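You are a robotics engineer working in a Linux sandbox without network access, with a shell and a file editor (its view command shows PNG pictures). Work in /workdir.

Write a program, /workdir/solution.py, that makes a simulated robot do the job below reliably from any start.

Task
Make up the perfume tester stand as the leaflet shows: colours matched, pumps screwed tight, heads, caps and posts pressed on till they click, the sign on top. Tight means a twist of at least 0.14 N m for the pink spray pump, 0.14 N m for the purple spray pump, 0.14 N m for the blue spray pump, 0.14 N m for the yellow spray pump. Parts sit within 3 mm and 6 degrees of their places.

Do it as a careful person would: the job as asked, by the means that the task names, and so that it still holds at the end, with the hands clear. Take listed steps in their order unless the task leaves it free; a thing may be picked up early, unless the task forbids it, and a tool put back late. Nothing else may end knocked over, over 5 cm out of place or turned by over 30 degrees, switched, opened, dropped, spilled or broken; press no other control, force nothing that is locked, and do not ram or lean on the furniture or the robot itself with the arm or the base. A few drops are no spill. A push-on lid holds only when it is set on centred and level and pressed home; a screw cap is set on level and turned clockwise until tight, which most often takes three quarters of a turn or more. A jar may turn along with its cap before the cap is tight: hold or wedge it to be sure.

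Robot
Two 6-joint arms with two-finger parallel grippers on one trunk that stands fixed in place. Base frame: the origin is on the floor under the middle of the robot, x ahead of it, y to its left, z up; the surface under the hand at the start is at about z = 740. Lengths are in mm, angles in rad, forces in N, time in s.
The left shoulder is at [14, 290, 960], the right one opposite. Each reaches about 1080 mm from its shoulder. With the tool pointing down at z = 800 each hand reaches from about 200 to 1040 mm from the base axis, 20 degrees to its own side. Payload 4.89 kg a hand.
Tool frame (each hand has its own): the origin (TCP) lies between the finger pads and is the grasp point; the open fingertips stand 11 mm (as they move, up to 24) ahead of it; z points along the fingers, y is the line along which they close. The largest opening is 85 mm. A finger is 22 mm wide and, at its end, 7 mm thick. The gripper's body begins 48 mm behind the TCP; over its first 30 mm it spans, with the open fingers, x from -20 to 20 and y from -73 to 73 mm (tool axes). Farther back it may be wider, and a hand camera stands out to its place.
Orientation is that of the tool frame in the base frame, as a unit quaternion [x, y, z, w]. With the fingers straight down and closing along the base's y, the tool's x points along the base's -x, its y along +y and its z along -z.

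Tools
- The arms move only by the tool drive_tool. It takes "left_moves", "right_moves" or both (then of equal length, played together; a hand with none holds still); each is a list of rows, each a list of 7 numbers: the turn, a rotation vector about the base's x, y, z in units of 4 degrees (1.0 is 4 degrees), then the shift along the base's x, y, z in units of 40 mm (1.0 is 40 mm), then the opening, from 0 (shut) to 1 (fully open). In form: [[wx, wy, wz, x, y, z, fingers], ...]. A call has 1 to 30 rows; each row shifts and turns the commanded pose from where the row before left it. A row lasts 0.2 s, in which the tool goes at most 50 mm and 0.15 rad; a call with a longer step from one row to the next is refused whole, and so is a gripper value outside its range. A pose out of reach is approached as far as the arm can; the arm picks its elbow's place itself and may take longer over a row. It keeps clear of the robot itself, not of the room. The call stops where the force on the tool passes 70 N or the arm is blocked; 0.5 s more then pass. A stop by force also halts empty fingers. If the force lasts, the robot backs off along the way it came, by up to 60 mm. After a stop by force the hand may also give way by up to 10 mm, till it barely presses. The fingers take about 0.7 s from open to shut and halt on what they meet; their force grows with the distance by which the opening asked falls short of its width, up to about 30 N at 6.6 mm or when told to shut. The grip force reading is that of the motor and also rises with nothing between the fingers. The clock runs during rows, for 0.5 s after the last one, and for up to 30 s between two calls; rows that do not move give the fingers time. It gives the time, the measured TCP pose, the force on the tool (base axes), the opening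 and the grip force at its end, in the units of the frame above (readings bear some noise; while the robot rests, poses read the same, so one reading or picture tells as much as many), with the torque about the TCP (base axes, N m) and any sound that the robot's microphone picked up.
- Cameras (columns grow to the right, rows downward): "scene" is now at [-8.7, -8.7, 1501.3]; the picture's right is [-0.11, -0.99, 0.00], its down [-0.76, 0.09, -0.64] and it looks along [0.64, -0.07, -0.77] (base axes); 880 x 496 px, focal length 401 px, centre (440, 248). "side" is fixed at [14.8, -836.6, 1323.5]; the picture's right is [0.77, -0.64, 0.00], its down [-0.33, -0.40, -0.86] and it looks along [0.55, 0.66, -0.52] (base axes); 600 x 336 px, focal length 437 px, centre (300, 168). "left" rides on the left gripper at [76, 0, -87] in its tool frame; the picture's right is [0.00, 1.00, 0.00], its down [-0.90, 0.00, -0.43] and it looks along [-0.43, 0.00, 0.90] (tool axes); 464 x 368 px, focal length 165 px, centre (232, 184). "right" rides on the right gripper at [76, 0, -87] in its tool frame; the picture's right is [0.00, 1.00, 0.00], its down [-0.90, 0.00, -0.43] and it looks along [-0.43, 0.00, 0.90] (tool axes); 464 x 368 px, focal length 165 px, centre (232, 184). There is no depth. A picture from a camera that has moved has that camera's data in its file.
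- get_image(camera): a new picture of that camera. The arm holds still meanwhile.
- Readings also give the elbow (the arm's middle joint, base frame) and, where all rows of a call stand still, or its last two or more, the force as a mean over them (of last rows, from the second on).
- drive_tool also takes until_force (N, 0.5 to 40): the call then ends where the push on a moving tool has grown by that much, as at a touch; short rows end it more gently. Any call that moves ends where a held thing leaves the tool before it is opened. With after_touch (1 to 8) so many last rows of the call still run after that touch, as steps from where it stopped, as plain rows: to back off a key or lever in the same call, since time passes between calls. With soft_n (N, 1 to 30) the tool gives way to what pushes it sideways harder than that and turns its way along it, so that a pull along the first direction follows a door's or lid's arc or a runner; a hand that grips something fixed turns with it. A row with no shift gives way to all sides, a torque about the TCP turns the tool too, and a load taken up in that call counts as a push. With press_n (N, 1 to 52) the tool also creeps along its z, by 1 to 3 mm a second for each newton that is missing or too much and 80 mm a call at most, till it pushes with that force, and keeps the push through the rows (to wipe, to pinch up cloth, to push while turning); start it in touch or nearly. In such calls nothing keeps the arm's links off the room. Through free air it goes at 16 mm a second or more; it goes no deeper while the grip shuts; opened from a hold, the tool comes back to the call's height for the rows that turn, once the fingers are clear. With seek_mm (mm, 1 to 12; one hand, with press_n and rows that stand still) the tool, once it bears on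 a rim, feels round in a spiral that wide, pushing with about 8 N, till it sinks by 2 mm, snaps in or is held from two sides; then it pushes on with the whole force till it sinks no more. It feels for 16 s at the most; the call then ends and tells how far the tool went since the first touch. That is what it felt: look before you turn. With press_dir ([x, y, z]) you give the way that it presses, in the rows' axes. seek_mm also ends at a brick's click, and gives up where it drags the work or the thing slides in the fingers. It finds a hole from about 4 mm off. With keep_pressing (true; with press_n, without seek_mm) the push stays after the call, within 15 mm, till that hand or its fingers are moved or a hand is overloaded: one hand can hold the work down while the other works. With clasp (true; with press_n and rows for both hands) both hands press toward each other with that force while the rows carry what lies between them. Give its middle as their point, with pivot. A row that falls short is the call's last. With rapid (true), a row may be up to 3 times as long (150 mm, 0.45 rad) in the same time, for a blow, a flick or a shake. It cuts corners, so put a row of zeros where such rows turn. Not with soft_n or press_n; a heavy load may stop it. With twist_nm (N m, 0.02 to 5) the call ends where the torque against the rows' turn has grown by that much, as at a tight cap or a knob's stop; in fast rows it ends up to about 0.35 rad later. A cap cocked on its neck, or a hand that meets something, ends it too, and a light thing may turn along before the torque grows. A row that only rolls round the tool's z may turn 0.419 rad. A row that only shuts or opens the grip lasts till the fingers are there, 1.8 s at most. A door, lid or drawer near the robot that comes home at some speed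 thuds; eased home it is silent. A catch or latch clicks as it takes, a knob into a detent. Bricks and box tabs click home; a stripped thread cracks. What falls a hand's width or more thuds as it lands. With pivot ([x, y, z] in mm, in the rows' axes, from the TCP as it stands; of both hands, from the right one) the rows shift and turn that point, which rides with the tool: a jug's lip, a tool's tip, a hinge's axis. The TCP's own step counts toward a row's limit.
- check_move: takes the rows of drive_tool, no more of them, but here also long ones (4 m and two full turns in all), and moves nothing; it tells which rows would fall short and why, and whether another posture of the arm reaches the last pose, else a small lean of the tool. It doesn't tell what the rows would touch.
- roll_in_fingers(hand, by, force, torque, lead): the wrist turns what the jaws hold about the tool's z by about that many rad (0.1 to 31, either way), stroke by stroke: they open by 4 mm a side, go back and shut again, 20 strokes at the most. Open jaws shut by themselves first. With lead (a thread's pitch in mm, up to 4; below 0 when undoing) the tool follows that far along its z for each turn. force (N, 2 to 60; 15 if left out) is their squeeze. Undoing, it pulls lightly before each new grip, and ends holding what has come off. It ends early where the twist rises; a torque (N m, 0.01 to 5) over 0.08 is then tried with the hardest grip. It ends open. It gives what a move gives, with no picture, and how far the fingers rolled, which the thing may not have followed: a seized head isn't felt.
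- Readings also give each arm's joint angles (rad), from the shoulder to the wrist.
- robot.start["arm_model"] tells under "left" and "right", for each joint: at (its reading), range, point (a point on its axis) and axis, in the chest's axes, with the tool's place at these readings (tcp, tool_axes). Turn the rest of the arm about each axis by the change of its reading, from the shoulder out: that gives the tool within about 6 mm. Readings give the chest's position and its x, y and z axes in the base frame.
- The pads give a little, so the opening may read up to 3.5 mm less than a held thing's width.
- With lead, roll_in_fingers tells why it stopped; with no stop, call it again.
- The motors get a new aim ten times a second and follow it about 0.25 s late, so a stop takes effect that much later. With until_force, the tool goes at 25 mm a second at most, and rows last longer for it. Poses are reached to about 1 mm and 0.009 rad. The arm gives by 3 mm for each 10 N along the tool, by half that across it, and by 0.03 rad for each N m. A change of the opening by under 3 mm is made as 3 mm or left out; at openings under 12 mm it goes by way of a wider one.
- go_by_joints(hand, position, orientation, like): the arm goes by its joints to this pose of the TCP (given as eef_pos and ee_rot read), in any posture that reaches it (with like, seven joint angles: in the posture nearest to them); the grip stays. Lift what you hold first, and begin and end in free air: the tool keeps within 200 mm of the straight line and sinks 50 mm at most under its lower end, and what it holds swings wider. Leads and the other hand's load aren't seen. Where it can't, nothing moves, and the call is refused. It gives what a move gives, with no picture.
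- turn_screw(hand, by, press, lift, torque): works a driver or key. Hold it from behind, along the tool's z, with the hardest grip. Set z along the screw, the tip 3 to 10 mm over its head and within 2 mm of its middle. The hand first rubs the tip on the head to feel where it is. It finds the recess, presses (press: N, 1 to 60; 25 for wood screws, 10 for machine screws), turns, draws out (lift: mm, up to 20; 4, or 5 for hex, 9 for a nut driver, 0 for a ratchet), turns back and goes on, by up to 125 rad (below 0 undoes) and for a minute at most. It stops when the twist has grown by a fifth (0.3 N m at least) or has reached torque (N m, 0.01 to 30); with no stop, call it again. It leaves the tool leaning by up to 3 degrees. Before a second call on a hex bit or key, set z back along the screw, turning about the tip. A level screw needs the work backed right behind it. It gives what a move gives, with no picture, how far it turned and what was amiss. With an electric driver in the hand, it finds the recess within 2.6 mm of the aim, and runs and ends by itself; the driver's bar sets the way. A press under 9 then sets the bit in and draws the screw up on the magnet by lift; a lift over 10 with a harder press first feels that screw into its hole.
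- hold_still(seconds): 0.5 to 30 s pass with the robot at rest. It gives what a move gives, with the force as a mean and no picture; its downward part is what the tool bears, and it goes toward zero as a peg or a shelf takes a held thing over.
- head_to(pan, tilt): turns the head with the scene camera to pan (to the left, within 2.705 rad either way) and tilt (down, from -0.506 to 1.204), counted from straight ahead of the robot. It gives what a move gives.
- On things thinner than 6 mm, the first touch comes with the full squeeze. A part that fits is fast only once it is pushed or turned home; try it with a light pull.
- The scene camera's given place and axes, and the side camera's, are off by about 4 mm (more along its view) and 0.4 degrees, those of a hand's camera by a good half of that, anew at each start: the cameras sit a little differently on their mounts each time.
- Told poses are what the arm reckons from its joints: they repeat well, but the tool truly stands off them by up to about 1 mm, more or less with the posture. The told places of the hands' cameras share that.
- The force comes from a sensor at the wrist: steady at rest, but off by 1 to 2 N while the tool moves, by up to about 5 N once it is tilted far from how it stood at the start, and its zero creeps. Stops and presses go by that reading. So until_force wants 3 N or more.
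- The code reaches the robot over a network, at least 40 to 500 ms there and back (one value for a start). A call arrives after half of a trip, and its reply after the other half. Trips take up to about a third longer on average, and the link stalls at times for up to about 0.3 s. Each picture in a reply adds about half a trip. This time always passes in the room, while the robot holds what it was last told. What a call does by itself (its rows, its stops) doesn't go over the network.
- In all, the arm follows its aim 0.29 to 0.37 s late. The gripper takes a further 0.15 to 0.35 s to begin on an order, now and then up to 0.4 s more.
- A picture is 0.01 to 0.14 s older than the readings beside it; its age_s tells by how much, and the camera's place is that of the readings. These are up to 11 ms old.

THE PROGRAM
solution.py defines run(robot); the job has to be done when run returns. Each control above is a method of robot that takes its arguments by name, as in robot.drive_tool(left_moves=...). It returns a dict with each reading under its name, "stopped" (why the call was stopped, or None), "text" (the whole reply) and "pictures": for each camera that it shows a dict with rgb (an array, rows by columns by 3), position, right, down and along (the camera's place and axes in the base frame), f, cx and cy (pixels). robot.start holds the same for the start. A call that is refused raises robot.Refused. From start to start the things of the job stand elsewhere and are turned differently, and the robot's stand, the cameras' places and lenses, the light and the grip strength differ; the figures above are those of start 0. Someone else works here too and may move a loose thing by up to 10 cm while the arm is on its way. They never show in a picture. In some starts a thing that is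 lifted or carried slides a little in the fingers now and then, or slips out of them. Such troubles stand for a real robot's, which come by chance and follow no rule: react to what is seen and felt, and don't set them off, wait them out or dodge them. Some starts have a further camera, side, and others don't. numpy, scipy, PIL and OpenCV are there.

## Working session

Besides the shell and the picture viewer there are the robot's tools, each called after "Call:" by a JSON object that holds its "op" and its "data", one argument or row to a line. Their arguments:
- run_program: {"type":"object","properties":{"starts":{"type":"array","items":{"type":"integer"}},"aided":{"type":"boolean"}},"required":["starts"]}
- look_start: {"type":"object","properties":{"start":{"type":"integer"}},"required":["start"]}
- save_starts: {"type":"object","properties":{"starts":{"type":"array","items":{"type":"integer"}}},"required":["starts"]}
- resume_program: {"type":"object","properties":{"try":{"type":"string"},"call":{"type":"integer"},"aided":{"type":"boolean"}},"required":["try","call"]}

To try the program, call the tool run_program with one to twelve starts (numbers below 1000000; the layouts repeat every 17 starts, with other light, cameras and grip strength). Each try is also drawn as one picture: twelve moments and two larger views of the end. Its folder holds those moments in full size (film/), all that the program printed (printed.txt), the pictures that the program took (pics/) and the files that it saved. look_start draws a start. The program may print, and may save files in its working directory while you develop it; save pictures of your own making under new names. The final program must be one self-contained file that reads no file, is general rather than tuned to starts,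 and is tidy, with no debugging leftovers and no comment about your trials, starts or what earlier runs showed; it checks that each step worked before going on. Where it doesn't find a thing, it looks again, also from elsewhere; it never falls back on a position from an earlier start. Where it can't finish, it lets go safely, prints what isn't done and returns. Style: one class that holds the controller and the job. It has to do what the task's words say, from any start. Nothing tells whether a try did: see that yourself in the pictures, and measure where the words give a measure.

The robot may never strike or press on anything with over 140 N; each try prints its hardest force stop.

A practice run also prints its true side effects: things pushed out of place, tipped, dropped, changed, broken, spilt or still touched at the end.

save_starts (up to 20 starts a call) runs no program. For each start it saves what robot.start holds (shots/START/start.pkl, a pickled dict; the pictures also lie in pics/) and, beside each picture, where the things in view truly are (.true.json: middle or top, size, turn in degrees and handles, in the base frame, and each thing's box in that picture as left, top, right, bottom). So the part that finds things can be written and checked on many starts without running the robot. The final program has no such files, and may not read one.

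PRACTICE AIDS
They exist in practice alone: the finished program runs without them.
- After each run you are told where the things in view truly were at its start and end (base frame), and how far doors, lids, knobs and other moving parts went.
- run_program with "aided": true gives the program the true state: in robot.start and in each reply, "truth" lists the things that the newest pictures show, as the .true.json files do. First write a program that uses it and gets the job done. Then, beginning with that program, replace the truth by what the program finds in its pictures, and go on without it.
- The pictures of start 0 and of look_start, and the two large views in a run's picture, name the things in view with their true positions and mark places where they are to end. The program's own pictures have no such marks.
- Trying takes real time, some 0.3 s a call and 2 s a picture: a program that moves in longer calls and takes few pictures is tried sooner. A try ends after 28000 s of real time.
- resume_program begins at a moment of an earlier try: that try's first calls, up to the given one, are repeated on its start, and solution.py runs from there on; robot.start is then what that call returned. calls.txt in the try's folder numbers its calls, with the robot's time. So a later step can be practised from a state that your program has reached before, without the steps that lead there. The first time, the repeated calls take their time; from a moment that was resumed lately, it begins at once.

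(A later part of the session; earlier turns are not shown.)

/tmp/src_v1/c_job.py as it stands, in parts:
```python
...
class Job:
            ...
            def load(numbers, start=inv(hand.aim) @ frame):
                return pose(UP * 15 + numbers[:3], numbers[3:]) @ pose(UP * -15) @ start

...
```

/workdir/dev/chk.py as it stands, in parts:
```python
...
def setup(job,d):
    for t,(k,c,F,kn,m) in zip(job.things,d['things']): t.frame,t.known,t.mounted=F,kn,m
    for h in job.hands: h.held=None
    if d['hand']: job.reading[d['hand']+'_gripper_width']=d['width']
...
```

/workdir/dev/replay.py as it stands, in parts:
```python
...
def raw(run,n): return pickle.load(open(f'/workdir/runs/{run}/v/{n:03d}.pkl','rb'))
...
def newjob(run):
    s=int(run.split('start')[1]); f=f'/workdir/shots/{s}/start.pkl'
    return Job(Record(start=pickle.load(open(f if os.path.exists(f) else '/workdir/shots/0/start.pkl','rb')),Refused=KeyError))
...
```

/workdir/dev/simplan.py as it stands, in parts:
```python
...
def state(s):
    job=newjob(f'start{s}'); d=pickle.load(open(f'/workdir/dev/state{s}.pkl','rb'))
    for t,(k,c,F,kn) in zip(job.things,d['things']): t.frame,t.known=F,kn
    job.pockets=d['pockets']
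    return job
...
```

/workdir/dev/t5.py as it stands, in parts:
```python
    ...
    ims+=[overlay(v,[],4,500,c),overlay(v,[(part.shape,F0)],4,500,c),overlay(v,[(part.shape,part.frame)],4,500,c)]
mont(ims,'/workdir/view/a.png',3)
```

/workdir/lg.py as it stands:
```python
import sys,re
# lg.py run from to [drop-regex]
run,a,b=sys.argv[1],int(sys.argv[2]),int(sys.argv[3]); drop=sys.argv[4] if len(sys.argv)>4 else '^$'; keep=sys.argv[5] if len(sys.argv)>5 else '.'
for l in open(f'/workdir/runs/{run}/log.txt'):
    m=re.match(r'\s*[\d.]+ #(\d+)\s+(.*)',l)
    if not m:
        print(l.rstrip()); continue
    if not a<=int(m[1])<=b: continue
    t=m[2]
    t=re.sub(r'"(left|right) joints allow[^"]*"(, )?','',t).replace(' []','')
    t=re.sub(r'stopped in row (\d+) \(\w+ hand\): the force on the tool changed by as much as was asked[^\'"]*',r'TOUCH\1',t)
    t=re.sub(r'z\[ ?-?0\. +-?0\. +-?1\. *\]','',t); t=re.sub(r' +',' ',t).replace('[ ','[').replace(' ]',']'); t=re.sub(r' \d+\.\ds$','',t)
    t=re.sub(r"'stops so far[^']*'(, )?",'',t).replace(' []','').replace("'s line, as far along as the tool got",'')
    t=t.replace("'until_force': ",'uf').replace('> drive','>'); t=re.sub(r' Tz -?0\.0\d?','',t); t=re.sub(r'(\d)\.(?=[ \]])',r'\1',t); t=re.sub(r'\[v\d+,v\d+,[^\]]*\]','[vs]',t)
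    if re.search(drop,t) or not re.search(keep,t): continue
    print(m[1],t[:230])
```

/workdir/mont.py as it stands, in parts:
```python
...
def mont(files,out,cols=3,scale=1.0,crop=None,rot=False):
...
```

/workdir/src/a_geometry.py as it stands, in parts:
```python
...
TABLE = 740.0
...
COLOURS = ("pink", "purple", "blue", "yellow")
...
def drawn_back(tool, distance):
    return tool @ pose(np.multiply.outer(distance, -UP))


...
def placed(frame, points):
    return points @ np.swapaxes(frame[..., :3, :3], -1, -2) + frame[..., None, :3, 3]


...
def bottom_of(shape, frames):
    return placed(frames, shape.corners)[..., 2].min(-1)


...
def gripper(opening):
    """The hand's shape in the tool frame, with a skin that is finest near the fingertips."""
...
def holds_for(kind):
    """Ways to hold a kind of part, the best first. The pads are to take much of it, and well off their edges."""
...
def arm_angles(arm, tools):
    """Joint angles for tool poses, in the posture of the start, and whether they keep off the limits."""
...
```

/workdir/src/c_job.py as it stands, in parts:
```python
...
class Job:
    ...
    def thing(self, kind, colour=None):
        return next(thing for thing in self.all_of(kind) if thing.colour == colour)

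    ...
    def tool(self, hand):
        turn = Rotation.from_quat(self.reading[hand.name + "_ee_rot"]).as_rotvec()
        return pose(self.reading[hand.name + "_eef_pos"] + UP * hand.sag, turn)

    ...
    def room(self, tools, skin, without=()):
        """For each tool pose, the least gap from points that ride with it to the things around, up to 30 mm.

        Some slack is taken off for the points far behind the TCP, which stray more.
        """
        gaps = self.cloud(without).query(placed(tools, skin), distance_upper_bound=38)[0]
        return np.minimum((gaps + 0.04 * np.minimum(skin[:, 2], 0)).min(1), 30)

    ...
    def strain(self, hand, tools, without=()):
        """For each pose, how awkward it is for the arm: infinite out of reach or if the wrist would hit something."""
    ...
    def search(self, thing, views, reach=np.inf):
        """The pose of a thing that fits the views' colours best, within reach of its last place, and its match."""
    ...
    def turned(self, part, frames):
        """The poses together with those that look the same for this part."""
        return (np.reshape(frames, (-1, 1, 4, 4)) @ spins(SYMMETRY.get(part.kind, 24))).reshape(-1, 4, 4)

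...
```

```bash
cd /workdir; export OMP_NUM_THREADS=1; cat dev/why.py; cat dev/replay.py; sed -n 87,125p runs/015_start33/log.txt | cut -c1-220
```

```text
import sys; sys.path[:0]=['/workdir/dev']
from simplan import *
def upto(s,kind):
    job=state(s)
    for k in SEATING:
        if k==kind: break
        for p in job.all_of(k): p.frame,p.mounted=job.seat_of(p),True
    return job
def why(job,part,goals=None):
    print(part.name,part.frame[:3,3].round(),'axis',part.frame[:3,2].round(2))
    for height, lean, bite, width, cost in HOLDS[part.kind]:
        hold = pose((0,0,height)) @ pitched(180 + lean) @ pose(UP * (bite - fingertip(width)))
        G = job.turned(part, part.frame) @ hold
        G = G[(abs(G[:, 2, 1]) < 0.13) & (G[:, 2, 2] < 0.1)]
        if not len(G): continue
        way = drawn_back(G[:, None], np.array([0, 20, APPROACH])).reshape(-1, 4, 4)
        gaps, lowest = (values.reshape(-1, 3).min(1) for values in job.room(way, width+12, [part]))
        i=gaps.argmax()
        print('  lean',lean,'n',len(G),'gap',gaps.max().round(1),'low',lowest[i].round(1),end=' ')
        for h in job.hands:
            both=np.vstack([G,drawn_back(G,90)]); a,ok=arm_angles(h.arm,both); st=job.strain(h,both,[part])
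            print(h.name,'reach',ok.reshape(2,-1).sum(1),'strain',np.isfinite(st).reshape(2,-1).sum(1),a[0].round(1) if len(G)<3 else '',end=' ')
        print('drop',[round(c,1) for c,_ in job.best_tool(job.turned(part, job.seat_of(part)) @ hold, width + 9, [part] + job.column(part), job.hands)])
if __name__=='__main__':
    for a in sys.argv[1:]:
        s,c,k=a.split(','); job=upto(int(s),k); why(job,job.thing(k,c) if k!='post' else job.all_of(k)[int(c)])
import sys,pickle,re,time,glob,os; sys.path[:0]=['/workdir','/workdir/src','/workdir/dev']
from data import *
from c_job import *
import c_job
def raw(run,n): return pickle.load(open(f'/workdir/runs/{run}/v/{n:03d}.pkl','rb'))
def mk(job,d):
    rgb=cv2.imdecode(d['png'],1); hand=next((h for h in job.hands if h.name==d['hand']),None)
    v=Record(rgb=rgb,size=np.array(rgb.shape[1::-1]),told=d['told'],frame=d['told'],focal=d['focal'],centre=d['centre'],hand_depth=np.full(rgb.shape[:2],np.inf,'f4'),hand=hand,tool=d['tool'],d=Record(**d))
    wipe(v)
    if hand:
        job.align(v); draw(v,gripper(round(d['width'])),d['tool']); v.hand_depth=v.depth
    g=table_colour(v); G=job.greys.setdefault(d['hand'] or 'scene',[])
    if g is not None: G.append(g)
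    sort_colours(v,np.median(G,0) if G else np.full(3,90.))
    return v
def newjob(run):
    s=int(run.split('start')[1]); f=f'/workdir/shots/{s}/start.pkl'
    return Job(Record(start=pickle.load(open(f if os.path.exists(f) else '/workdir/shots/0/start.pkl','rb')),Refused=KeyError))
def groups(run):
    G=[[]]
    for l in open(f'/workdir/runs/{run}/log.txt'):
        m=re.search(r'look (\d+)',l)
        if m: G[-1].append(int(m[1]))
        elif re.search('search the (leaflet|stand)| calibrate ',l) and G[-1]:
            G.append([])
            if len(G)==5: break
    return G[:4]
def bearings(run,stop=False):
    job=newjob(run); G=groups(run); job.views=[]
    def nxt(*a):
        V=[mk(job,raw(run,n)) for n in G.pop(0)]; job.views+=V; return V
    job.park=lambda h:None; job.look=lambda h=None:nxt()[0]; job.survey=nxt; job.sweep=nxt
    if stop: job.spot_missing=lambda views,*a:setattr(job,'used',views)
    job.get_bearings(); return job
def truth_of(views):
    T={}
    for v in views:
        for t in v.d.truth or []:
            if key_of(t['name']): T.setdefault(key_of(t['name']),true_pose(t))
    return T
def report(job):
    T=truth_of(job.views); bad=[]; E=[]
    for t in job.things:
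        if t.frame is None or not t.known: bad.append(t.name+' none'); continue
        if t.kind=='post':
            if abs(t.frame[2,3]-765.5)>2: bad.append(f'post {t.frame[:3,3].round()}')
        F=T.get((t.kind,t.colour))
        if F is None: continue
        e=norm(F[:3,3]-t.frame[:3,3]); a=np.degrees(np.arccos(np.clip(F[:3,2]@t.frame[:3,2],-1,1))); E.append(e)
        if t.kind=='bottle': a=abs((np.degrees(np.arctan2(*(F[:3,:3].T@t.frame[:3,0])[1::-1]))+45)%90-45)
        if e>5 or a>10: bad.append(f'{t.name} {e:.0f}mm {a:.0f}d')
    return f'med {np.median(E):.1f} n={len(E)}',bad
RUNS=['008_start0']+[f'010_start{s}' for s in range(1,13)]
def one(run):
    t=time.process_time(); job=bearings(run); return run,*report(job),f'{time.process_time()-t:.0f}s'
if __name__=='__main__':
    import multiprocessing as mp
    with mp.Pool(2) as p:
        for r in p.imap(one,sys.argv[1:] or RUNS): print(*r,flush=True)
  96.3 #44 advance pink bottle plan(pink bottle left cost=1.3 w=36 lean=-0 at=[566.35 390.26 808.63]z[ 0.  0. -1.]y3.9)
  96.3 #44  fetch plan(pink bottle left cost=1.3 w=36 lean=-0 at=[566.35 390.26 808.63]z[ 0.  0. -1.]y3.9)
  96.3 #45   > drive l 18  [567.3, 389.8, 908.1] F [0.9, -0.2, -0.1] Tz 0.01 w 44.8 0.2 ["left joints allow a turn about the tool's z of: [2.793, -3.142]"]
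 116.3 #46    look 20
 116.3 #46    best_fit pink bottle [v20] sup 0.94 col 0.66 d[0.33 1.07 0.  ] r[ 0.    0.   -3.96]
 116.3 #46   sight pink bottle left -> True  0.2s
 116.3 #47   > drive l 3 {'until_force': 5} [567.0, 390.4, 898.2] F [0.9, -1.4, 0.6] Tz 0.0 w 44.8 0.1 ["left joints allow a turn about the tool's z of: [2.793, -3.142]"]
 118.6 #48   > drive l 13 {'until_force': 5} [567.2, 390.5, 838.0] F [0.6, -0.8, 1.1] Tz 0.01 w 44.8 0.1 ["left joints allow a turn about the tool's z of: [2.793, -3.142]"]
 122.0 #49    look 21
 122.0 #49    best_fit pink bottle [v21] sup 0.92 col 0.75 d[-0.28 -0.12  0.  ] r[-0.   -0.   -0.28]
 122.0 #49   sight pink bottle left -> True  0.2s
 122.0 #50   > drive l 2 {'until_force': 5} [566.3, 391.6, 832.7] F [0.4, -0.5, 0.2] Tz -0.01 w 44.8 0.0 ["left joints allow a turn about the tool's z of: [2.793, -3.142]"]
 124.0 #51   > drive l 5 {'until_force': 5} [566.4, 391.5, 813.5] F [-0.2, 0.2, -0.3] Tz 0.02 w 44.8 0.0 ["left joints allow a turn about the tool's z of: [2.793, -3.142]"]
 126.0 #52   > drive l 4 {'until_force': 5} [566.6, 391.6, 808.5] F [0.5, -1.1, -0.1] Tz 0.0 w 44.8 0.1 ["left joints allow a turn about the tool's z of: [2.793, -3.142]"]
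 127.7 #53   > drive l 2  [566.6, 391.6, 808.5] F [-0.2, -0.2, 0.5] Tz 0.01 w 34.7 35.0 ["left joints allow a turn about the tool's z of: [2.793, -3.142]"]
 130.0 #54   look 22
 130.0 #54   best_fit pink bottle [v22] sup 0.70 col 0.58 d[ 0.46 -0.2   0.04] r[-0.01  0.02  0.01]
 130.0 #55   > drive l 3  [566.3, 391.2, 838.3] F [0.0, -0.1, -1.2] Tz -0.01 w 24.8 0.0 ["left joints allow a turn about the tool's z of: [2.793, -3.142]", 'stopped in row 3 (left hand): the held thing left the tool; the
 132.4 #55  !! fetch RuntimeError('stopped in row 3 (left hand): the held thing left the tool; the commanded pose is now the measured one')
 132.4 #55 !! advance RuntimeError('stopped in row 3 (left hand): the held thing left the tool; the commanded pose is now the measured one')
 132.4 #55 recover 
 132.4 #56  > drive l 3  [566.3, 391.2, 838.3] F [-0.3, -0.3, -0.7] Tz -0.01 w 17.6 36.5 ["left joints allow a turn about the tool's z of: [2.793, -3.142]"]
 134.0 #56 advance pink bottle None
 134.0 #56  insert left [783.7   27.21 748.  ]z[0. 0. 1.]y-4.1
 134.0 #57   > drive l 15  [783.3, 26.8, 874.0] F [1.1, -0.1, -0.6] Tz 0.02 w 17.6 37.1 ["left joints allow a turn about the tool's z of: [3.316, -2.793]"]
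 138.3 #58   look 23
 138.3 #58   best_fit pink bottle [v23] sup 0.58 col 0.48 d[ -0.37  -0.02 -37.75] r[ 0.02  0.1  -0.  ]
 138.3 #58   measure the stand [v23] [1.50,1.50,0,0,0,0.01] -> 0.95 d[ 0.25  0.15 -0.  ] r[ 0.    0.   -0.01] [677.5   10.93 740.  ]z[ 0. -0.  1.]y175.9 0.0s
 138.3 #58   sight_seat pink bottle [0. 0. 0.]
 138.3 #59   > drive l 2  [783.7, 27.5, 902.3] F [0.3, -0.2, -1.9] Tz 0.0 w 17.6 36.8 ["left joints allow a turn about the tool's z of: [3.316, -2.793]"]
 140.4 #60   look 24
 140.4 #60   best_fit pink bottle [v24] sup 0.60 col 0.43 d[-0.16  0.01 -0.02] r[ 0.03  0.03 -0.  ]
 140.4 #60   measure the stand [v24] [1.50,1.50,0,0,0,0.01] -> 0.98 d[-0.21 -0.02 -0.  ] r[0.   0.   0.02] [677.29  10.91 740.  ]z[ 0. -0.  1.]y175.9 0.0s
 140.4 #60   sight_seat pink bottle [0. 0. 0.]
 140.4 #61    > drive l 2 {'until_force': 4} [783.7, 27.4, 898.5] F [0.4, -0.7, -1.7] Tz 0.0 w 17.6 37.0 ["left joints allow a turn about the tool's z of: [3.316, -2.793]"]
 142.5 #62    > drive l 6 {'until_force': 10} [783.7, 27.4, 879.0] F [0.7, -0.7, -1.1] Tz 0.0 w 17.6 36.8 ["left joints allow a turn about the tool's z of: [3.316, -2.793]"]
 144.7 #63    > drive l 26 {'until_force': 10} [784.5, 27.6, 868.1] F [0.6, 0.8, 0.2] Tz 0.02 w 17.6 36.8 ["left joints allow a turn about the tool's z of: [3.316, -2.793]", "stopped in row 16 (left hand): the force on t
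 148.7 #63   lower left [783.74  27.36 748.  ]z[ 0. -0.  1.]y-4.1 -> 13.87  0.1s
 148.7 #64   > drive l 1  [783.6, 27.9, 882.4] F [-0.2, 0.1, -1.2] Tz -0.02 w 17.6 36.9 ["left joints allow a turn about the tool's z of: [3.316, -2.793]"]
```

```bash
cd /workdir; export OMP_NUM_THREADS=1; cat > dev/why2.py <<'E'
import sys; sys.path[:0]=['/workdir/dev']
from chk import *
np.set_printoptions(precision=1,suppress=True,linewidth=200)
def lean(h): return round(np.degrees(np.arctan2(-h.tool[0,2],-h.tool[2,2])))
def why(job,part):
    for hold in holds_for(part.kind):
        tools=job.turned(part,part.frame)@hold.tool; shape=gripper(round(hold.width+8))
        tools=tools[(tools[:,2,2]<.1)&(abs(tools[:,2,1])<.8)]; tools=tools[bottom_of(shape,tools)>TABLE+2]
        for T in tools:
            g=job.room(drawn_back(T,np.array([0,20,45,70,100])),shape.skin,[part]).min()
            if g>0.5:
                both=np.array([T,drawn_back(T,100)])
                print(hold.width,lean(hold),f'c{hold.cost:.1f} roll{np.degrees(np.arcsin(T[2,1])):.0f} gap {g:.1f}',[(arm_angles(h.arm,both)[1].tolist(),job.strain(h,both,[part]).max().round(1)) for h in job.hands])
if __name__=='__main__':
    run,n,col,kind=sys.argv[1:5]; job=newjob(run); setup(job,raw(run,int(n))); why(job,job.thing(kind,col))
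E
python dev/why2.py 015_start33 86 purple pump | sed 's/np.float64//g' | head -70
```

```text
29.4 -90 c6.0 roll-15 gap 4.5 [([False, False], (inf)), ([True, False], (inf))]
29.4 -90 c8.2 roll-15 gap 6.3 [([False, False], (inf)), ([True, False], (inf))]
29.4 -105 c8.4 roll-15 gap 0.9 [([False, False], (inf)), ([True, False], (inf))]
29.4 -75 c9.3 roll-15 gap 9.5 [([False, False], (inf)), ([True, False], (inf))]
4.3 -90 c9.8 roll-15 gap 3.9 [([False, False], (inf)), ([True, False], (inf))]
4.3 -90 c10.2 roll-30 gap 19.8 [([False, False], (inf)), ([False, False], (inf))]
4.3 -90 c10.2 roll-15 gap 6.5 [([False, False], (inf)), ([True, False], (inf))]
4.3 -105 c11.1 roll-15 gap 1.7 [([False, False], (inf)), ([True, False], (inf))]
4.3 -75 c11.1 roll-15 gap 9.7 [([False, False], (inf)), ([True, False], (inf))]
29.4 90 c12.0 roll15 gap 5.1 [([False, False], (inf)), ([True, False], (inf))]
29.4 90 c14.2 roll15 gap 6.2 [([False, False], (inf)), ([True, False], (inf))]
29.4 105 c14.4 roll15 gap 2.2 [([False, False], (inf)), ([True, False], (inf))]
29.4 105 c14.4 roll0 gap 0.7 [([False, False], (inf)), ([True, True], (0.0))]
29.4 75 c15.3 roll15 gap 9.6 [([False, False], (inf)), ([True, False], (inf))]
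29.4 -105 c19.6 roll-15 gap 2.9 [([False, False], (inf)), ([True, False], (inf))]
4.3 75 c21.1 roll15 gap 9.2 [([False, False], (inf)), ([True, False], (inf))]
4.3 90 c21.8 roll15 gap 4.6 [([False, False], (inf)), ([True, False], (inf))]
4.3 90 c22.2 roll30 gap 20.0 [([False, False], (inf)), ([False, False], (inf))]
4.3 90 c22.2 roll15 gap 6.1 [([False, False], (inf)), ([True, False], (inf))]
4.3 105 c23.1 roll15 gap 1.9 [([False, False], (inf)), ([True, False], (inf))]
29.4 105 c25.6 roll15 gap 3.5 [([False, False], (inf)), ([True, False], (inf))]
```

```bash
cd /workdir; export OMP_NUM_THREADS=1; cat > dev/mk2.py <<'E'
import sys; sys.path[:0]=['/workdir/dev']
from chk import *
for run in ('015_start13','015_start31','014_start15','015_start33'):
    s=int(run.split('start')[1])%17
    n=int(re.search(r'advance[^\n]*\n(?:.*\n)*?.*look (\d+)',open(f'/workdir/runs/{run}/log.txt').read())[1])
    d=raw(run,n); pk=pickle.load(open('/workdir/dev/state0.pkl','rb'))['pockets']
    pickle.dump(dict(things=[t[:4] for t in d['things']],pockets=pk),open(f'/workdir/dev/state{s}.pkl','wb'))
for s in range(13): print(s,[pickle.load(open(f'/workdir/dev/state{s}.pkl','rb'))['pockets'][c][0] for c in COLOURS],end=' ')
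E
python dev/mk2.py; cat > dev/gaps.py <<'E'
import sys; sys.path[:0]=['/workdir/dev']
from simplan import *
P={}
for s in range(17):
    job=state(s); row=[]
    for t in job.things[1:]:
        if t.frame is None or t.kind=='post' or t.frame[2,3]>790: continue
        tree=cKDTree(placed(t.frame,t.shape.skin)[:,:2])
        g=min((tree.query(placed(o.frame,o.shape.skin)[:,:2])[0].min(),o.kind) for o in job.things[1:] if o is not t and o.frame is not None and o.kind!='post' and o.frame[2,3]<790)
        P.setdefault(t.kind,[]).append((*placed(t.frame,t.shape.middle)[0,:2],g[0]))
        if g[0]<32: row.append(f'{t.kind}-{g[1]} {g[0]:.0f}')
    print(s,'leaflet',job.things[0].frame[:2,3].round(),'rack',job.thing('rack').frame[:2,3].round(),round(np.degrees(np.arctan2(*job.thing('rack').frame[1::-1,0]))),row)
for k,a in P.items():
    a=np.array(a); print(k,'x',np.percentile(a[:,0],[0,5,95,100]).round(),'y',np.percentile(a[:,1],[0,5,95,100]).round(),'r',np.percentile(np.hypot(a[:,0],a[:,1]),[0,100]).round(),'rsh',np.percentile(np.hypot(a[:,0],abs(a[:,1])-290),[0,95,100]).round(),'gap',np.percentile(a[:,2],[0,10,50]).round())
E
python dev/gaps.py
```

```text
0 [-105, -35, 35, 105] 1 [-105, -35, 35, 105] 2 [-105, -35, 35, 105] 3 [-105, -35, 35, 105] 4 [-105, -35, 35, 105] 5 [-105, -35, 35, 105] 6 [-105, -35, 35, 105] 7 [-105, -35, 35, 105] 8 [-105, -35, 35, 105] 9 [-105, -35, 35, 105] 10 [-105, -35, 35, 105] 11 [-105, -35, 35, 105] 12 [-105, -35, 35, 105] 0 leaflet [ 891. -149.] rack [ 710. -415.] 90 ['rack-head 31', 'block-sign 19', 'sign-block 19', 'bottle-sign 24', 'bottle-sign 30', 'head-rack 31']
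1 leaflet [865.  48.] rack [ 711. -264.] 90 ['stand-head 30', 'head-stand 30']
2 leaflet [946. -14.] rack [ 759. -365.] 90 ['stand-sign 20', 'rack-pump 8', 'sign-stand 20', 'bottle-stand 25', 'pump-pump 10', 'pump-rack 8', 'pump-pump 10']
3 leaflet [ 945. -144.] rack [ 760. -415.] 90 ['stand-pump 18', 'rack-pump 1', 'pump-rack 16', 'pump-rack 1', 'pump-stand 18', 'cap-rack 29']
4 leaflet [ 828. -147.] rack [ 660. -365.] 90 ['stand-rack 23', 'rack-pump 14', 'sign-stand 26', 'pump-rack 14', 'cap-rack 28', 'head-stand 31']
5 leaflet [902. -23.] rack [ 709. -315.] -90 ['block-bottle 25', 'sign-head 29', 'bottle-block 25', 'pump-pump 31', 'pump-pump 31', 'head-sign 29']
6 leaflet [ 940. -134.] rack [ 760. -464.] 90 ['rack-head 26', 'block-bottle 31', 'bottle-block 31', 'pump-cap 29', 'pump-head 28', 'cap-pump 29', 'head-pump 28', 'head-rack 26']
7 leaflet [845. -39.] rack [ 660. -364.] 90 ['stand-bottle 32', 'bottle-bottle 31', 'bottle-bottle 31']
8 leaflet [950. 107.] rack [ 761. -266.] -90 ['bottle-bottle 27', 'bottle-bottle 27']
9 leaflet [793. -23.] rack [ 609. -416.] -90 ['rack-cap 12', 'block-bottle 19', 'bottle-bottle 26', 'bottle-bottle 26', 'bottle-block 19', 'pump-cap 19', 'cap-rack 12']
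10 leaflet [ 849. -115.] rack [ 660. -415.] -90 ['stand-bottle 29', 'rack-cap 32', 'block-bottle 20', 'sign-bottle 17', 'bottle-sign 17', 'bottle-stand 31', 'bottle-stand 29', 'cap-rack 32']
11 leaflet [959. -98.] rack [ 763. -416.] 91 ['rack-pump 29', 'block-bottle 26', 'bottle-block 26', 'pump-rack 29']
12 leaflet [ 864. -164.] rack [ 659. -465.] 90 ['block-bottle 26', 'bottle-block 26', 'pump-cap 30', 'cap-pump 30', 'head-head 31', 'head-head 31']
13 leaflet [841. -49.] rack [ 659. -316.] 90 ['rack-cap 30', 'cap-cap 25', 'cap-cap 25']
14 leaflet [958. -84.] rack [ 759. -365.] 90 ['stand-pump 14', 'rack-cap 27', 'pump-stand 14', 'cap-cap 26', 'cap-cap 26']
15 leaflet [863.  10.] rack [ 660. -365.] -90 ['rack-pump 4', 'pump-rack 4', 'pump-rack 20', 'cap-head 20', 'head-cap 20']
16 leaflet [1020.  -94.] rack [ 810. -315.] -90 ['rack-cap 21', 'sign-cap 27', 'bottle-sign 31', 'pump-rack 28', 'cap-rack 21', 'cap-sign 27', 'head-cap 26']
stand x [435. 465. 683. 706.] y [-164. -137.   33.   43.] r [448. 724.] rsh [471. 720. 733.] gap [14. 19. 33.]
rack x [609. 649. 772. 810.] y [-465. -464. -266. -264.] r [731. 890.] rsh [621. 786. 811.] gap [ 1.  6. 29.]
block x [609. 649. 770. 810.] y [182. 182. 380. 380.] r [651. 874.] rsh [612. 776. 811.] gap [19. 19. 34.]
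sign x [652. 679. 874. 879.] y [-88. -85. 179. 198.] r [657. 879.] rsh [683. 913. 917.] gap [17. 19. 37.]
bottle x [387. 419. 821. 948.] y [-203.   25.  462.  538.] r [417. 981.] rsh [396. 829. 948.] gap [17. 26. 49.]
pump x [405. 479. 876. 928.] y [-614. -579.  -92.   20.] r [ 407. 1083.] rsh [460. 899. 958.] gap [ 1. 15. 42.]
cap x [346. 413. 878. 943.] y [-622. -551. -143.   70.] r [ 452. 1012.] rsh [377. 884. 946.] gap [12. 26. 45.]
head x [349. 409. 863. 945.] y [-653. -589.  -87.   27.] r [ 354. 1004.] rsh [402. 873. 946.] gap [20. 31. 44.]
```

```bash
cd /workdir; python lg.py 015_start13 250 285 'measure |below|sight_seat|best_fit' | cut -c1-330 | head -60; grep 'out of reach' runs/015_start13/log.txt runs/015_start23/log.txt | cut -c1-600; python lg.py 015_start23 606 622 'measure |below|sight_seat|best_fit'
```

```text
250 look 75
250 inspect pink pump h -0.23
250 advance blue pump plan(blue pump right cost=10.6 w=29.4 lean=-75 at=[787.07 -473.62 769.08]z[-0.24 0.1 -0.97]y-21.8)
250 fetch plan(blue pump right cost=10.6 w=29.4 lean=-75 at=[787.07 -473.62 769.08]z[-0.24 0.1 -0.97]y-21.8)
251 > r 18 [811.6, -482.8, 864.3] F [0.1, -0.4, 0.2] w 37.6 0.0
252 look 76
252 sight blue pump right -> True
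253 > r 3 {uf5} [808.4, -480.0, 855.5] F [0.2, -0.2, 0.3] w 37.6 0.0
254 > r 14 {uf5} [794.1, -475.3, 797.0] F [0.3, -0.6, 0.3] w 37.6 0.0
255 look 77
255 sight blue pump right -> True
256 > r 3 {uf5} [792.4, -474.6, 791.7] F [-0.3, 0.0, 0.2] w 37.6 0.0
257 > r 5 {uf5} [787.2, -472.2, 773.3] F [-0.8, -0.4, 0.1] w 37.6 0.1
258 > r 4 {uf5} [786.0, -472.3, 767.7] F [-0.1, -0.2, 0.1] w 37.6 0.1
259 > r 2 [786.0, -472.3, 767.9] F [-0.1, 0.0, 0.4] w 28.8 40.9
260 look 78
261 > r 3 [785.7, -472.2, 797.7] F [-0.2, -0.5, -0.2] w 28.8 40.6
261 insert right [409.25 -145.08 820]y-15.7
262 > r 21 [395.7, -141.0, 930.6] F [0.7, 1.5, 0.3] Tz -0.13 w 28.8 40.8
263 look 79
264 > r 2 [397.8, -141.1, 920.7] F [0.6, 1.4, 0.7] Tz -0.12 w 28.8 40.9
265 look 80
266 > r 2 {uf4} [397.6, -141.0, 916.1] F [0.6, 1.4, 0.8] Tz -0.12 w 28.8 40.9
267 > r 16 {uf4} [397.7, -141.3, 885.2] F [0.6, 1.4, 0.7] Tz -0.16 w 28.8 40.5 ["right hand out of reach, approached as far as the arm can: row 9 (row 9: the arm would meet the robot's body; short by 4.0 mm and 0.0 rad)",]
267 !! lower RuntimeError("the arm doesn't get there")
267 !! insert RuntimeError("the arm doesn't get there")
267 !! advance RuntimeError("the arm doesn't get there")
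267 recover 
268 > r 3 [397.6, -141.3, 885.2] F [0.6, 1.6, 1.0] Tz -0.18 w 28.8 40.9
268 advance blue pump None
268 insert right [411.03 -144.37 820]y-15.6
269 > r 6 [397.4, -139.1, 930.4] F [0.5, 1.5, 0.8] Tz -0.13 w 28.8 41.1
270 look 81
271 > r 2 [397.2, -140.3, 921.0] F [0.3, 1.5, 0.9] Tz -0.14 w 28.8 40.8
272 look 82
273 > r 2 {uf4} [397.0, -141.5, 916.4] F [0.2, 1.3, 1.0] Tz -0.1 w 28.8 41.0
274 > r 17 {uf4} [398.0, -140.8, 886.2] F [0.6, 1.4, 0.7] w 28.8 40.3 ["right hand out of reach, approached as far as the arm can: row 9 (row 9: the arm would meet the robot's body; short by 3.0 mm and 0.0 rad)",]
274 !! lower RuntimeError("the arm doesn't get there")
274 !! insert RuntimeError("the arm doesn't get there")
274 !! advance RuntimeError("the arm doesn't get there")
274 recover 
275 > r 3 [397.9, -140.8, 886.3] F [0.7, 1.2, 0.9] w 28.8 40.6
275 advance blue pump None
275 set_down right
276 > r 23 [587.8, 131.3, 829.5] F [0.2, -0.3, -0.1] w 28.8 40.6
277 look 83
278 > r 1 {uf4} [587.7, 131.3, 819.3] F [-0.4, 0.3, -0.2] w 28.8 40.7
279 > r 8 {uf4} [587.7, 131.0, 778.7] F [-0.1, 0.0, 0.0] w 28.8 40.3
280 > r 10 {uf4} [587.8, 131.4, 769.4] F [0.1, -0.5, -0.1] w 28.8 41.2 ["TOUCH10"]
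280 release right
281 > r 2 [587.8, 131.5, 769.4] F [-0.1, -0.2, -0.2] w 37.6 0.1
282 > r 4 [592.0, 123.2, 813.5] F [-0.4, 0.0, -0.6] w 37.6 0.1
282 advance blue pump plan(blue pump right cost=7.5 w=29.4 lean=-45 at=[591.21 123.94 766.94]z[-0.31 0.59 -0.75]y-62.5)
282 fetch plan(blue pump right cost=7.5 w=29.4 lean=-45 at=[591.21 123.94 766.94]z[-0.31 0.59 -0.75]y-62.5)
283 > r 9 [621.7, 64.9, 840.5] F [0.1, -0.1, 0.4] w 37.6 0.0
284 look 84
284 sight blue pump right -> True
285 > r 2 {uf5} [617.9, 68.7, 833.1] F [-0.5, -0.2, 0.7] w 37.6 0.1
runs/015_start13/log.txt: 717.3 #267    > drive r 16 {'until_force': 4} [397.7, -141.3, 885.2] F [0.6, 1.4, 0.7] Tz -0.16 w 28.8 40.5 ["right hand out of reach, approached as far as the arm can: row 9 (row 9: the arm would meet the robot's body; short by 4.0 mm and 0.0 rad)", "right joints allow a turn about the tool's z of: [0.0, -3.491]"]
runs/015_start13/log.txt: 726.0 #274    > drive r 17 {'until_force': 4} [398.0, -140.8, 886.2] F [0.6, 1.4, 0.7] Tz -0.09 w 28.8 40.3 ["right hand out of reach, approached as far as the arm can: row 9 (row 9: the arm would meet the robot's body; short by 3.0 mm and 0.0 rad)", "right joints allow a turn about the tool's z of: [2.443, -3.491]"]
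runs/015_start23/log.txt:1694.6 #619   > drive r 29  [879.8, -4.2, 944.2] F [0.1, 0.3, -0.7] Tz 0.0 w 18.0 32.0 ['right hand out of reach, approached as far as the arm can: row 3 (row 3: joint 3 at its end (1 is at the shoulder); short by 12.0 mm and 0.0 rad)', "right joints allow a turn about the tool's z of: [4.363, -1.571]"]
606 > r 4 [762.9, -276.3, 956.3] F [-0.2, -0.7, -0.6] w 16.8 0.0
607 look 138
607 inspect the post h -0.43
607 advance the sign plan(the sign right cost=3.9 w=18 lean=-15 at=[881.29 -3.38 790.32]z[-0.03 0.26 -0.97]y96.0)
607 fetch plan(the sign right cost=3.9 w=18 lean=-15 at=[881.29 -3.38 790.32]z[-0.03 0.26 -0.97]y96.0)
608 > r 16 [883.2, -29.3, 887.2] F [-0.5, 0.4, 0.3] w 25.6 0.0
609 look 139
609 sight the sign right -> True
610 > r 3 {uf5} [884.1, -25.0, 877.5] F [-0.1, -0.3, 0.6] w 25.6 0.0
611 > r 13 {uf5} [882.8, -9.5, 819.9] F [-0.9, -0.2, 0.2] w 25.6 0.1
612 look 140
612 sight the sign right -> True
613 > r 2 {uf5} [883.1, -9.4, 815.6] F [-0.8, -0.1, 0.4] w 25.6 0.1
614 > r 6 {uf5} [882.4, -3.7, 796.0] F [-0.9, 0.0, 0.4] w 25.6 0.1
615 > r 4 {uf5} [881.3, -3.9, 790.5] F [-0.7, 0.3, 0.4] w 25.6 0.1
616 > r 2 [881.3, -4.0, 790.6] F [-0.7, 0.1, 0.5] w 18.0 31.7
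617 look 141
618 > r 3 [881.1, -3.3, 820.9] F [-0.5, 0.2, -1.5] w 18.0 31.8
618 insert right [752.3 -154.33 885.3]y-78.3
619 > r 29 [879.8, -4.2, 944.2] F [0.1, 0.3, -0.7] w 18.0 32.0 ['right hand out of reach, approached as far as the arm can: row 3 (row 3: joint 3 at its end (1 is at the shoulder); short by 12.0 mm and 0.0 rad)',]
619 !! insert RuntimeError("the arm doesn't get there")
619 !! advance RuntimeError("the arm doesn't get there")
619 recover 
620 > r 3 [879.7, -4.1, 943.3] F [-0.4, 0.3, -1.2] w 18.0 32.5
620 advance the sign None
620 insert right [752.3 -154.33 885.3]y-78.3
621 > r 26 [744.7, -123.7, 989.8] F [-0.5, -0.2, -1.8] w 18.0 31.8
622 look 142
```

```bash
cd /workdir; python lg.py 015_start20 349 432 'measure ' | cut -c1-200
```

```text
349 look 92
349 below purple pump sup 0.54
349 sight_seat purple head [0.24 0.73 0]
349 best_fit purple head [v92] sup 0.72 col 0.00 d[0.32 -0.25 0.64] r[0 -0 -0]
349 inspect purple head h 0.64
349 advance blue head plan(blue head right cost=3.2 w=15.8 lean=-0 at=[832.39 -359.05 767.28]y-19.3)
349 fetch plan(blue head right cost=3.2 w=15.8 lean=-0 at=[832.39 -359.05 767.28]y-19.3)
350 > r 22 [832.8, -360.7, 867.7] F [0.4, 0.8, 0.5] w 25.3 0.0
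351 look 93
351 best_fit blue head [v93] sup 0.74 col 0.82 d[-0.85 -0.65 -0] r[-0 -0 -0.02]
351 sight blue head right -> True
352 > r 3 {uf5} [832.4, -360.4, 857.8] F [0.1, 0.5, 0.0] w 25.3 0.0
353 > r 14 {uf5} [832.0, -360.3, 798.2] F [0.0, 0.5, 0.3] w 25.3 0.0
354 look 94
354 best_fit blue head [v94] sup 0.86 col 0.88 d[-0.61 0.06 -0] r[-0 -0 -0.03]
354 sight blue head right -> True
355 > r 3 {uf5} [830.9, -360.4, 792.8] F [0.5, 0.8, 0.5] w 25.3 0.0
356 > r 6 {uf5} [831.2, -360.3, 772.8] F [0.2, 0.5, 0.7] w 25.3 0.1
357 > r 4 {uf5} [831.2, -359.2, 767.7] F [0.1, 0.8, -0.4] w 25.3 0.0
358 > r 2 [831.2, -359.2, 767.8] F [0.0, 0.8, 0.0] w 15.6 42.2
359 look 95
359 best_fit blue head [v95] sup 0.57 col 0.70 d[0.76 -0.05 0.07] r[0 -0 -0]
360 > r 3 [831.5, -359.2, 797.8] F [-0.1, 0.8, -0.3] w 15.6 41.6
360 insert right [637.22 -117.99 848]y105.1
361 > r 21 [637.3, -118.3, 930.4] F [0.2, 0.7, 0.2] w 15.6 41.9
362 look 96
362 best_fit blue head [v96] sup 0.71 col 0.27 d[-0.06 -0.05 -0.1] r[0 -0 0]
362 below blue pump sup 0.67
362 sight_seat blue head [-0.11 0.64 0]
363 > r 2 [637.4, -117.3, 920.8] F [0.5, 0.8, 0.7] w 15.6 41.4
364 look 97
364 best_fit blue head [v97] sup 0.64 col 0.27 d[-0.11 0.15 -0.73] r[0.03 0 -0]
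364 below blue pump sup 0.69
364 sight_seat blue head [0.02 0.52 0]
365 > r 2 {uf4} [637.1, -118.1, 916.6] F [0.3, 1.2, 0.5] w 15.6 41.4
366 > r 8 {uf4} [638.3, -118.1, 889.4] F [-0.2, 0.7, 0.5] w 15.6 41.9
367 > r 11 {uf4} [638.4, -118.2, 881.8] F [-0.4, 1.0, 1.3] w 15.6 41.9 ["TOUCH11"]
367 lower right [636.8 -117.74 848]y105.1 -> 5.39
368 > r 3 [638.4, -118.2, 881.8] F [-1.5, 0.3, 7.4] w 15.6 42.2
369 > r 3 [638.7, -118.2, 881.8] F [-2.8, -0.4, 13.9] w 15.6 41.7
370 > r 3 [639.2, -118.2, 881.6] F [-3.5, -0.9, 20.0] w 15.6 42.3
371 > r 3 [639.0, -118.0, 881.0] F [-4.1, -1.4, 23.3] w 15.6 41.9
372 > r 3 [639.0, -118.1, 880.1] F [-4.0, -1.6, 29.1] w 15.6 41.2
373 > r 3 [639.1, -118.2, 878.0] F [-5.3, -2.3, 31.2] w 15.2 41.9
374 > r 1 [639.2, -118.2, 878.0] F [-0.3, 0.6, 1.3] w 15.2 41.5
374 push right 6.39 30 -> False
374 release right
375 > r 2 [639.1, -118.2, 878.0] F [-0.3, 0.6, 0.6] w 23.9 0.0
376 > r 4 [638.1, -118.0, 923.3] F [0.1, 0.4, -0.5] w 23.9 0.0
376 press blue head
376 from_above blue head 16.10 0
377 > r 5 [637.1, -118.3, 938.9] F [0.5, 0.4, -0.3] w 0.0 33.8
378 look 98
378 below blue pump sup 0.51
378 sight_seat blue head [0.24 0.61 0]
378 best_fit blue head [v98] sup 0.27 col 0.09 d[0.22 -0.18 5.42] r[-0 -0 0]
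378 lose blue head
378 !! from_above RuntimeError("it isn't on its seat")
378 !! press RuntimeError("it isn't on its seat")
378 !! advance RuntimeError("it isn't on its seat")
378 recover 
378 release right
379 > r 2 [637.2, -118.3, 938.9] F [0.5, 0.5, -0.2] w 10.1 0.1
380 > r 4 [636.7, -118.2, 983.4] F [0.0, 0.6, -0.7] w 10.1 0.1
380 advance blue head None
380 locate blue head
381 > r 30 [698.1, -57.9, 960.1] F [-0.7, 0.7, -0.2] w 10.1 0.0
382 > r 3 [699.7, -55.0, 959.1] F [-1.1, 0.3, 0.3] w 10.1 0.0
383 look 99
384 > r 15 [573.0, -55.4, 960.0] F [0.2, 0.8, -0.4] w 10.1 0.1
385 look 100
386 > r 15 [572.5, -182.6, 959.7] F [0.0, 1.2, 0.3] w 10.1 0.1
387 look 101
388 > r 15 [700.3, -182.6, 959.7] F [-0.7, 0.8, 0.1] w 10.1 0.1
389 look 102
389 best_fit blue head [vs] sup 0.48 col 0.49 d[0.67 0.2 6.72] r[0 0 0]
389 on_seat blue head [vs] -> False
389 search blue head [vs] inf -> [[600.17 -56.03 786.1]y-49.8,0.10]
389 park right
390 > r 25 [330.1, -600.5, 1080.9] F [0.0, 1.1, -0.1] w 10.1 0.0
391 > l 10 [500.2, 399.8, 989.9] F [2.0, 0.6, -0.3] w 44.8 0.1
392 look 103
393 > l 8 [679.9, 400.0, 990.4] F [1.5, -0.5, -0.2] w 44.8 0.0
394 look 104
395 > l 8 [859.2, 399.9, 990.1] F [1.3, -0.4, -0.7] w 44.8 0.0
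396 look 105
397 > l 12 [679.4, 79.8, 990.1] F [0.7, -0.4, -0.6] w 44.8 0.2
398 look 106
399 > l 8 [499.9, 79.8, 990.1] F [1.8, 0.0, 0.6] w 44.8 0.0
400 look 107
400 park left
401 > l 16 [329.5, 599.4, 1079.9] F [1.4, -0.6, 0.2] w 44.8 0.1
402 > r 8 [500.2, -560.5, 990.5] F [-0.3, 0.6, 0.6] w 10.1 0.0
403 look 108
404 > r 8 [680.8, -560.7, 990.5] F [-0.3, 0.7, 0.2] w 10.1 0.0
405 look 109
406 > r 8 [860.6, -560.5, 990.6] F [-0.2, 0.2, -0.2] w 10.1 0.0
407 look 110
408 > r 11 [860.5, -250.2, 990.7] F [0.0, 0.2, -0.2] w 10.1 0.0
409 look 111
410 > r 8 [680.2, -250.2, 990.8] F [0.6, 0.2, 0.3] w 10.1 0.1
411 look 112
412 > r 8 [500.2, -250.2, 990.7] F [0.5, 0.5, -0.6] w 10.1 0.1
413 look 113
413 best_fit blue head [vs] sup 0.51 col 0.37 d[1.03 -0.22 6.68] r[0 0 0]
413 on_seat blue head [vs] -> True
413 advance blue head None
413 press blue head
413 from_above blue head 16.10 0
414 > r 15 [637.0, -118.2, 939.7] F [0.0, 0.8, 0.3] w 0.0 34.1
415 look 114
415 below blue pump sup 0.66
415 sight_seat blue head [0.36 0.18 -0]
415 best_fit blue head [v114] sup 0.41 col 0.00 d[-0.07 -0.49 -1.54] r[-0 0 0]
415 lose blue head
415 !! from_above RuntimeError("it isn't on its seat")
415 !! press RuntimeError("it isn't on its seat")
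415 !! advance RuntimeError("it isn't on its seat")
415 recover 
415 release right
416 > r 2 [637.0, -118.2, 939.8] F [-0.1, 0.5, 0.2] w 10.1 0.0
417 > r 5 [637.2, -118.2, 985.3] F [-0.1, 1.3, -0.9] w 10.1 0.1
417 advance blue head None
417 locate blue head
418 > r 30 [700.8, -57.1, 961.6] F [-0.3, 0.2, 0.4] w 10.1 0.1
419 > r 3 [703.3, -55.4, 961.3] F [-0.1, 0.9, 0.2] w 10.1 0.0
420 look 115
421 > r 15 [576.3, -55.5, 961.3] F [0.5, 0.9, 0.1] w 10.1 0.1
422 > r 2 [574.2, -55.0, 960.1] F [0.4, 0.6, -0.1] w 10.1 0.0
423 look 116
424 > r 15 [574.3, -181.2, 959.9] F [0.4, 1.4, -0.1] w 10.1 0.2
425 look 117
426 > r 15 [701.2, -181.1, 960.0] F [-0.5, 0.5, 0.1] w 10.1 0.0
427 look 118
427 best_fit blue head [vs] sup 0.62 col 0.49 d[1 0.19 5.92] r[0 0 0]
427 on_seat blue head [vs] -> True
427 advance blue head None
427 press blue head
427 from_above blue head 16.10 0
428 > r 9 [636.2, -117.9, 939.4] F [0.7, 0.5, 0.3] w 0.0 33.6
429 look 119
429 below blue pump sup 0.74
429 sight_seat blue head [0.32 0.3 -0]
429 best_fit blue head [v119] sup 0.42 col 0.00 d[-0.07 -0.4 -1.24] r[-0 0 0]
429 lose blue head
429 !! from_above RuntimeError("it isn't on its seat")
429 !! press RuntimeError("it isn't on its seat")
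429 !! advance RuntimeError("it isn't on its seat")
429 recover 
429 release right
430 > r 2 [636.3, -117.9, 939.4] F [0.6, 0.7, 0.1] w 10.1 0.0
431 > r 4 [636.3, -118.3, 984.0] F [0.4, 0.4, -0.6] w 10.1 0.0
431 advance blue head None
431 locate blue head
432 > r 30 [700.4, -57.0, 960.8] F [0.3, 1.1, -0.2] w 10.1 0.2
```

```bash
cd /workdir; export OMP_NUM_THREADS=1; cat > dev/crop.py <<'E'
import sys; sys.path[:0]=['/workdir/dev']
from chk import *
# crop.py run x,y,z zoom size cols n n n ...
run=sys.argv[1]; p=np.array([[float(a) for a in sys.argv[2].split(',')]]); zoom,size,cols=map(int,sys.argv[3:6]); ims=[]
for n in sys.argv[6:]:
    d=raw(run,int(n)); rgb=cv2.imdecode(d['png'],1); q=placed(inv(d['frame']),p)[0]; c=q[:2]/q[2]*d['focal']+d['centre']
    M=np.array([[zoom,0,size/2-zoom*c[0]],[0,zoom,size/2-zoom*c[1]]]); im=cv2.warpAffine(rgb[...,::-1].copy(),M,(size,size),flags=cv2.INTER_CUBIC)
    cv2.putText(im,n,(3,14),0,.5,(0,255,255),1); ims.append(im)
mont(ims,'/workdir/view/a.png',cols)
E
python dev/crop.py 015_start20 637,-118,855 6 330 4 92 96 97 98 99 100 101 114; python - <<'E'
import sys; sys.path[:0]=['/workdir/dev']
from chk import *
for n in (97,98,99,114,119):
    d=raw('015_start20',n); print(n,[t for t in d['truth'] if t['name']in('blue spray head','blue spray pump')])
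E
```

```text
97 [{'name': 'blue spray pump', 'centre': [637.0, -118.0, 809.0], 'size': [29.0, 29.0, 90.0], 'yaw': 162.0, 'tilt': 0, 'foot_top_z': [764.0, 854.0]}, {'name': 'blue spray head', 'centre': [637.0, -117.0, 901.0], 'size': [16.0, 16.0, 16.0], 'yaw': 167.0, 'tilt': 0, 'foot_top_z': [893.0, 909.0]}]
98 [{'name': 'blue spray pump', 'centre': [637.0, -118.0, 809.0], 'size': [29.0, 29.0, 90.0], 'yaw': 162.0, 'tilt': 0, 'foot_top_z': [764.0, 854.0]}, {'name': 'blue spray head', 'centre': [639.0, -118.0, 862.0], 'size': [16.0, 16.0, 16.0], 'yaw': 173.0, 'tilt': 5, 'foot_top_z': [853.0, 871.0]}]
99 [{'name': 'blue spray pump', 'centre': [637.0, -118.0, 809.0], 'size': [29.0, 29.0, 90.0], 'yaw': 162.0, 'tilt': 0, 'foot_top_z': [764.0, 854.0]}, {'name': 'blue spray head', 'centre': [639.0, -118.0, 862.0], 'size': [16.0, 16.0, 16.0], 'yaw': 173.0, 'tilt': 5, 'foot_top_z': [853.0, 871.0]}]
114 [{'name': 'blue spray pump', 'centre': [637.0, -118.0, 809.0], 'size': [29.0, 29.0, 90.0], 'yaw': 162.0, 'tilt': 0, 'foot_top_z': [764.0, 854.0]}, {'name': 'blue spray head', 'centre': [639.0, -118.0, 862.0], 'size': [16.0, 16.0, 16.0], 'yaw': 173.0, 'tilt': 5, 'foot_top_z': [853.0, 871.0]}]
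119 [{'name': 'blue spray pump', 'centre': [637.0, -118.0, 809.0], 'size': [29.0, 29.0, 90.0], 'yaw': 162.0, 'tilt': 0, 'foot_top_z': [764.0, 854.0]}, {'name': 'blue spray head', 'centre': [639.0, -118.0, 862.0], 'size': [16.0, 16.0, 16.0], 'yaw': 173.0, 'tilt': 5, 'foot_top_z': [853.0, 871.0]}]
```

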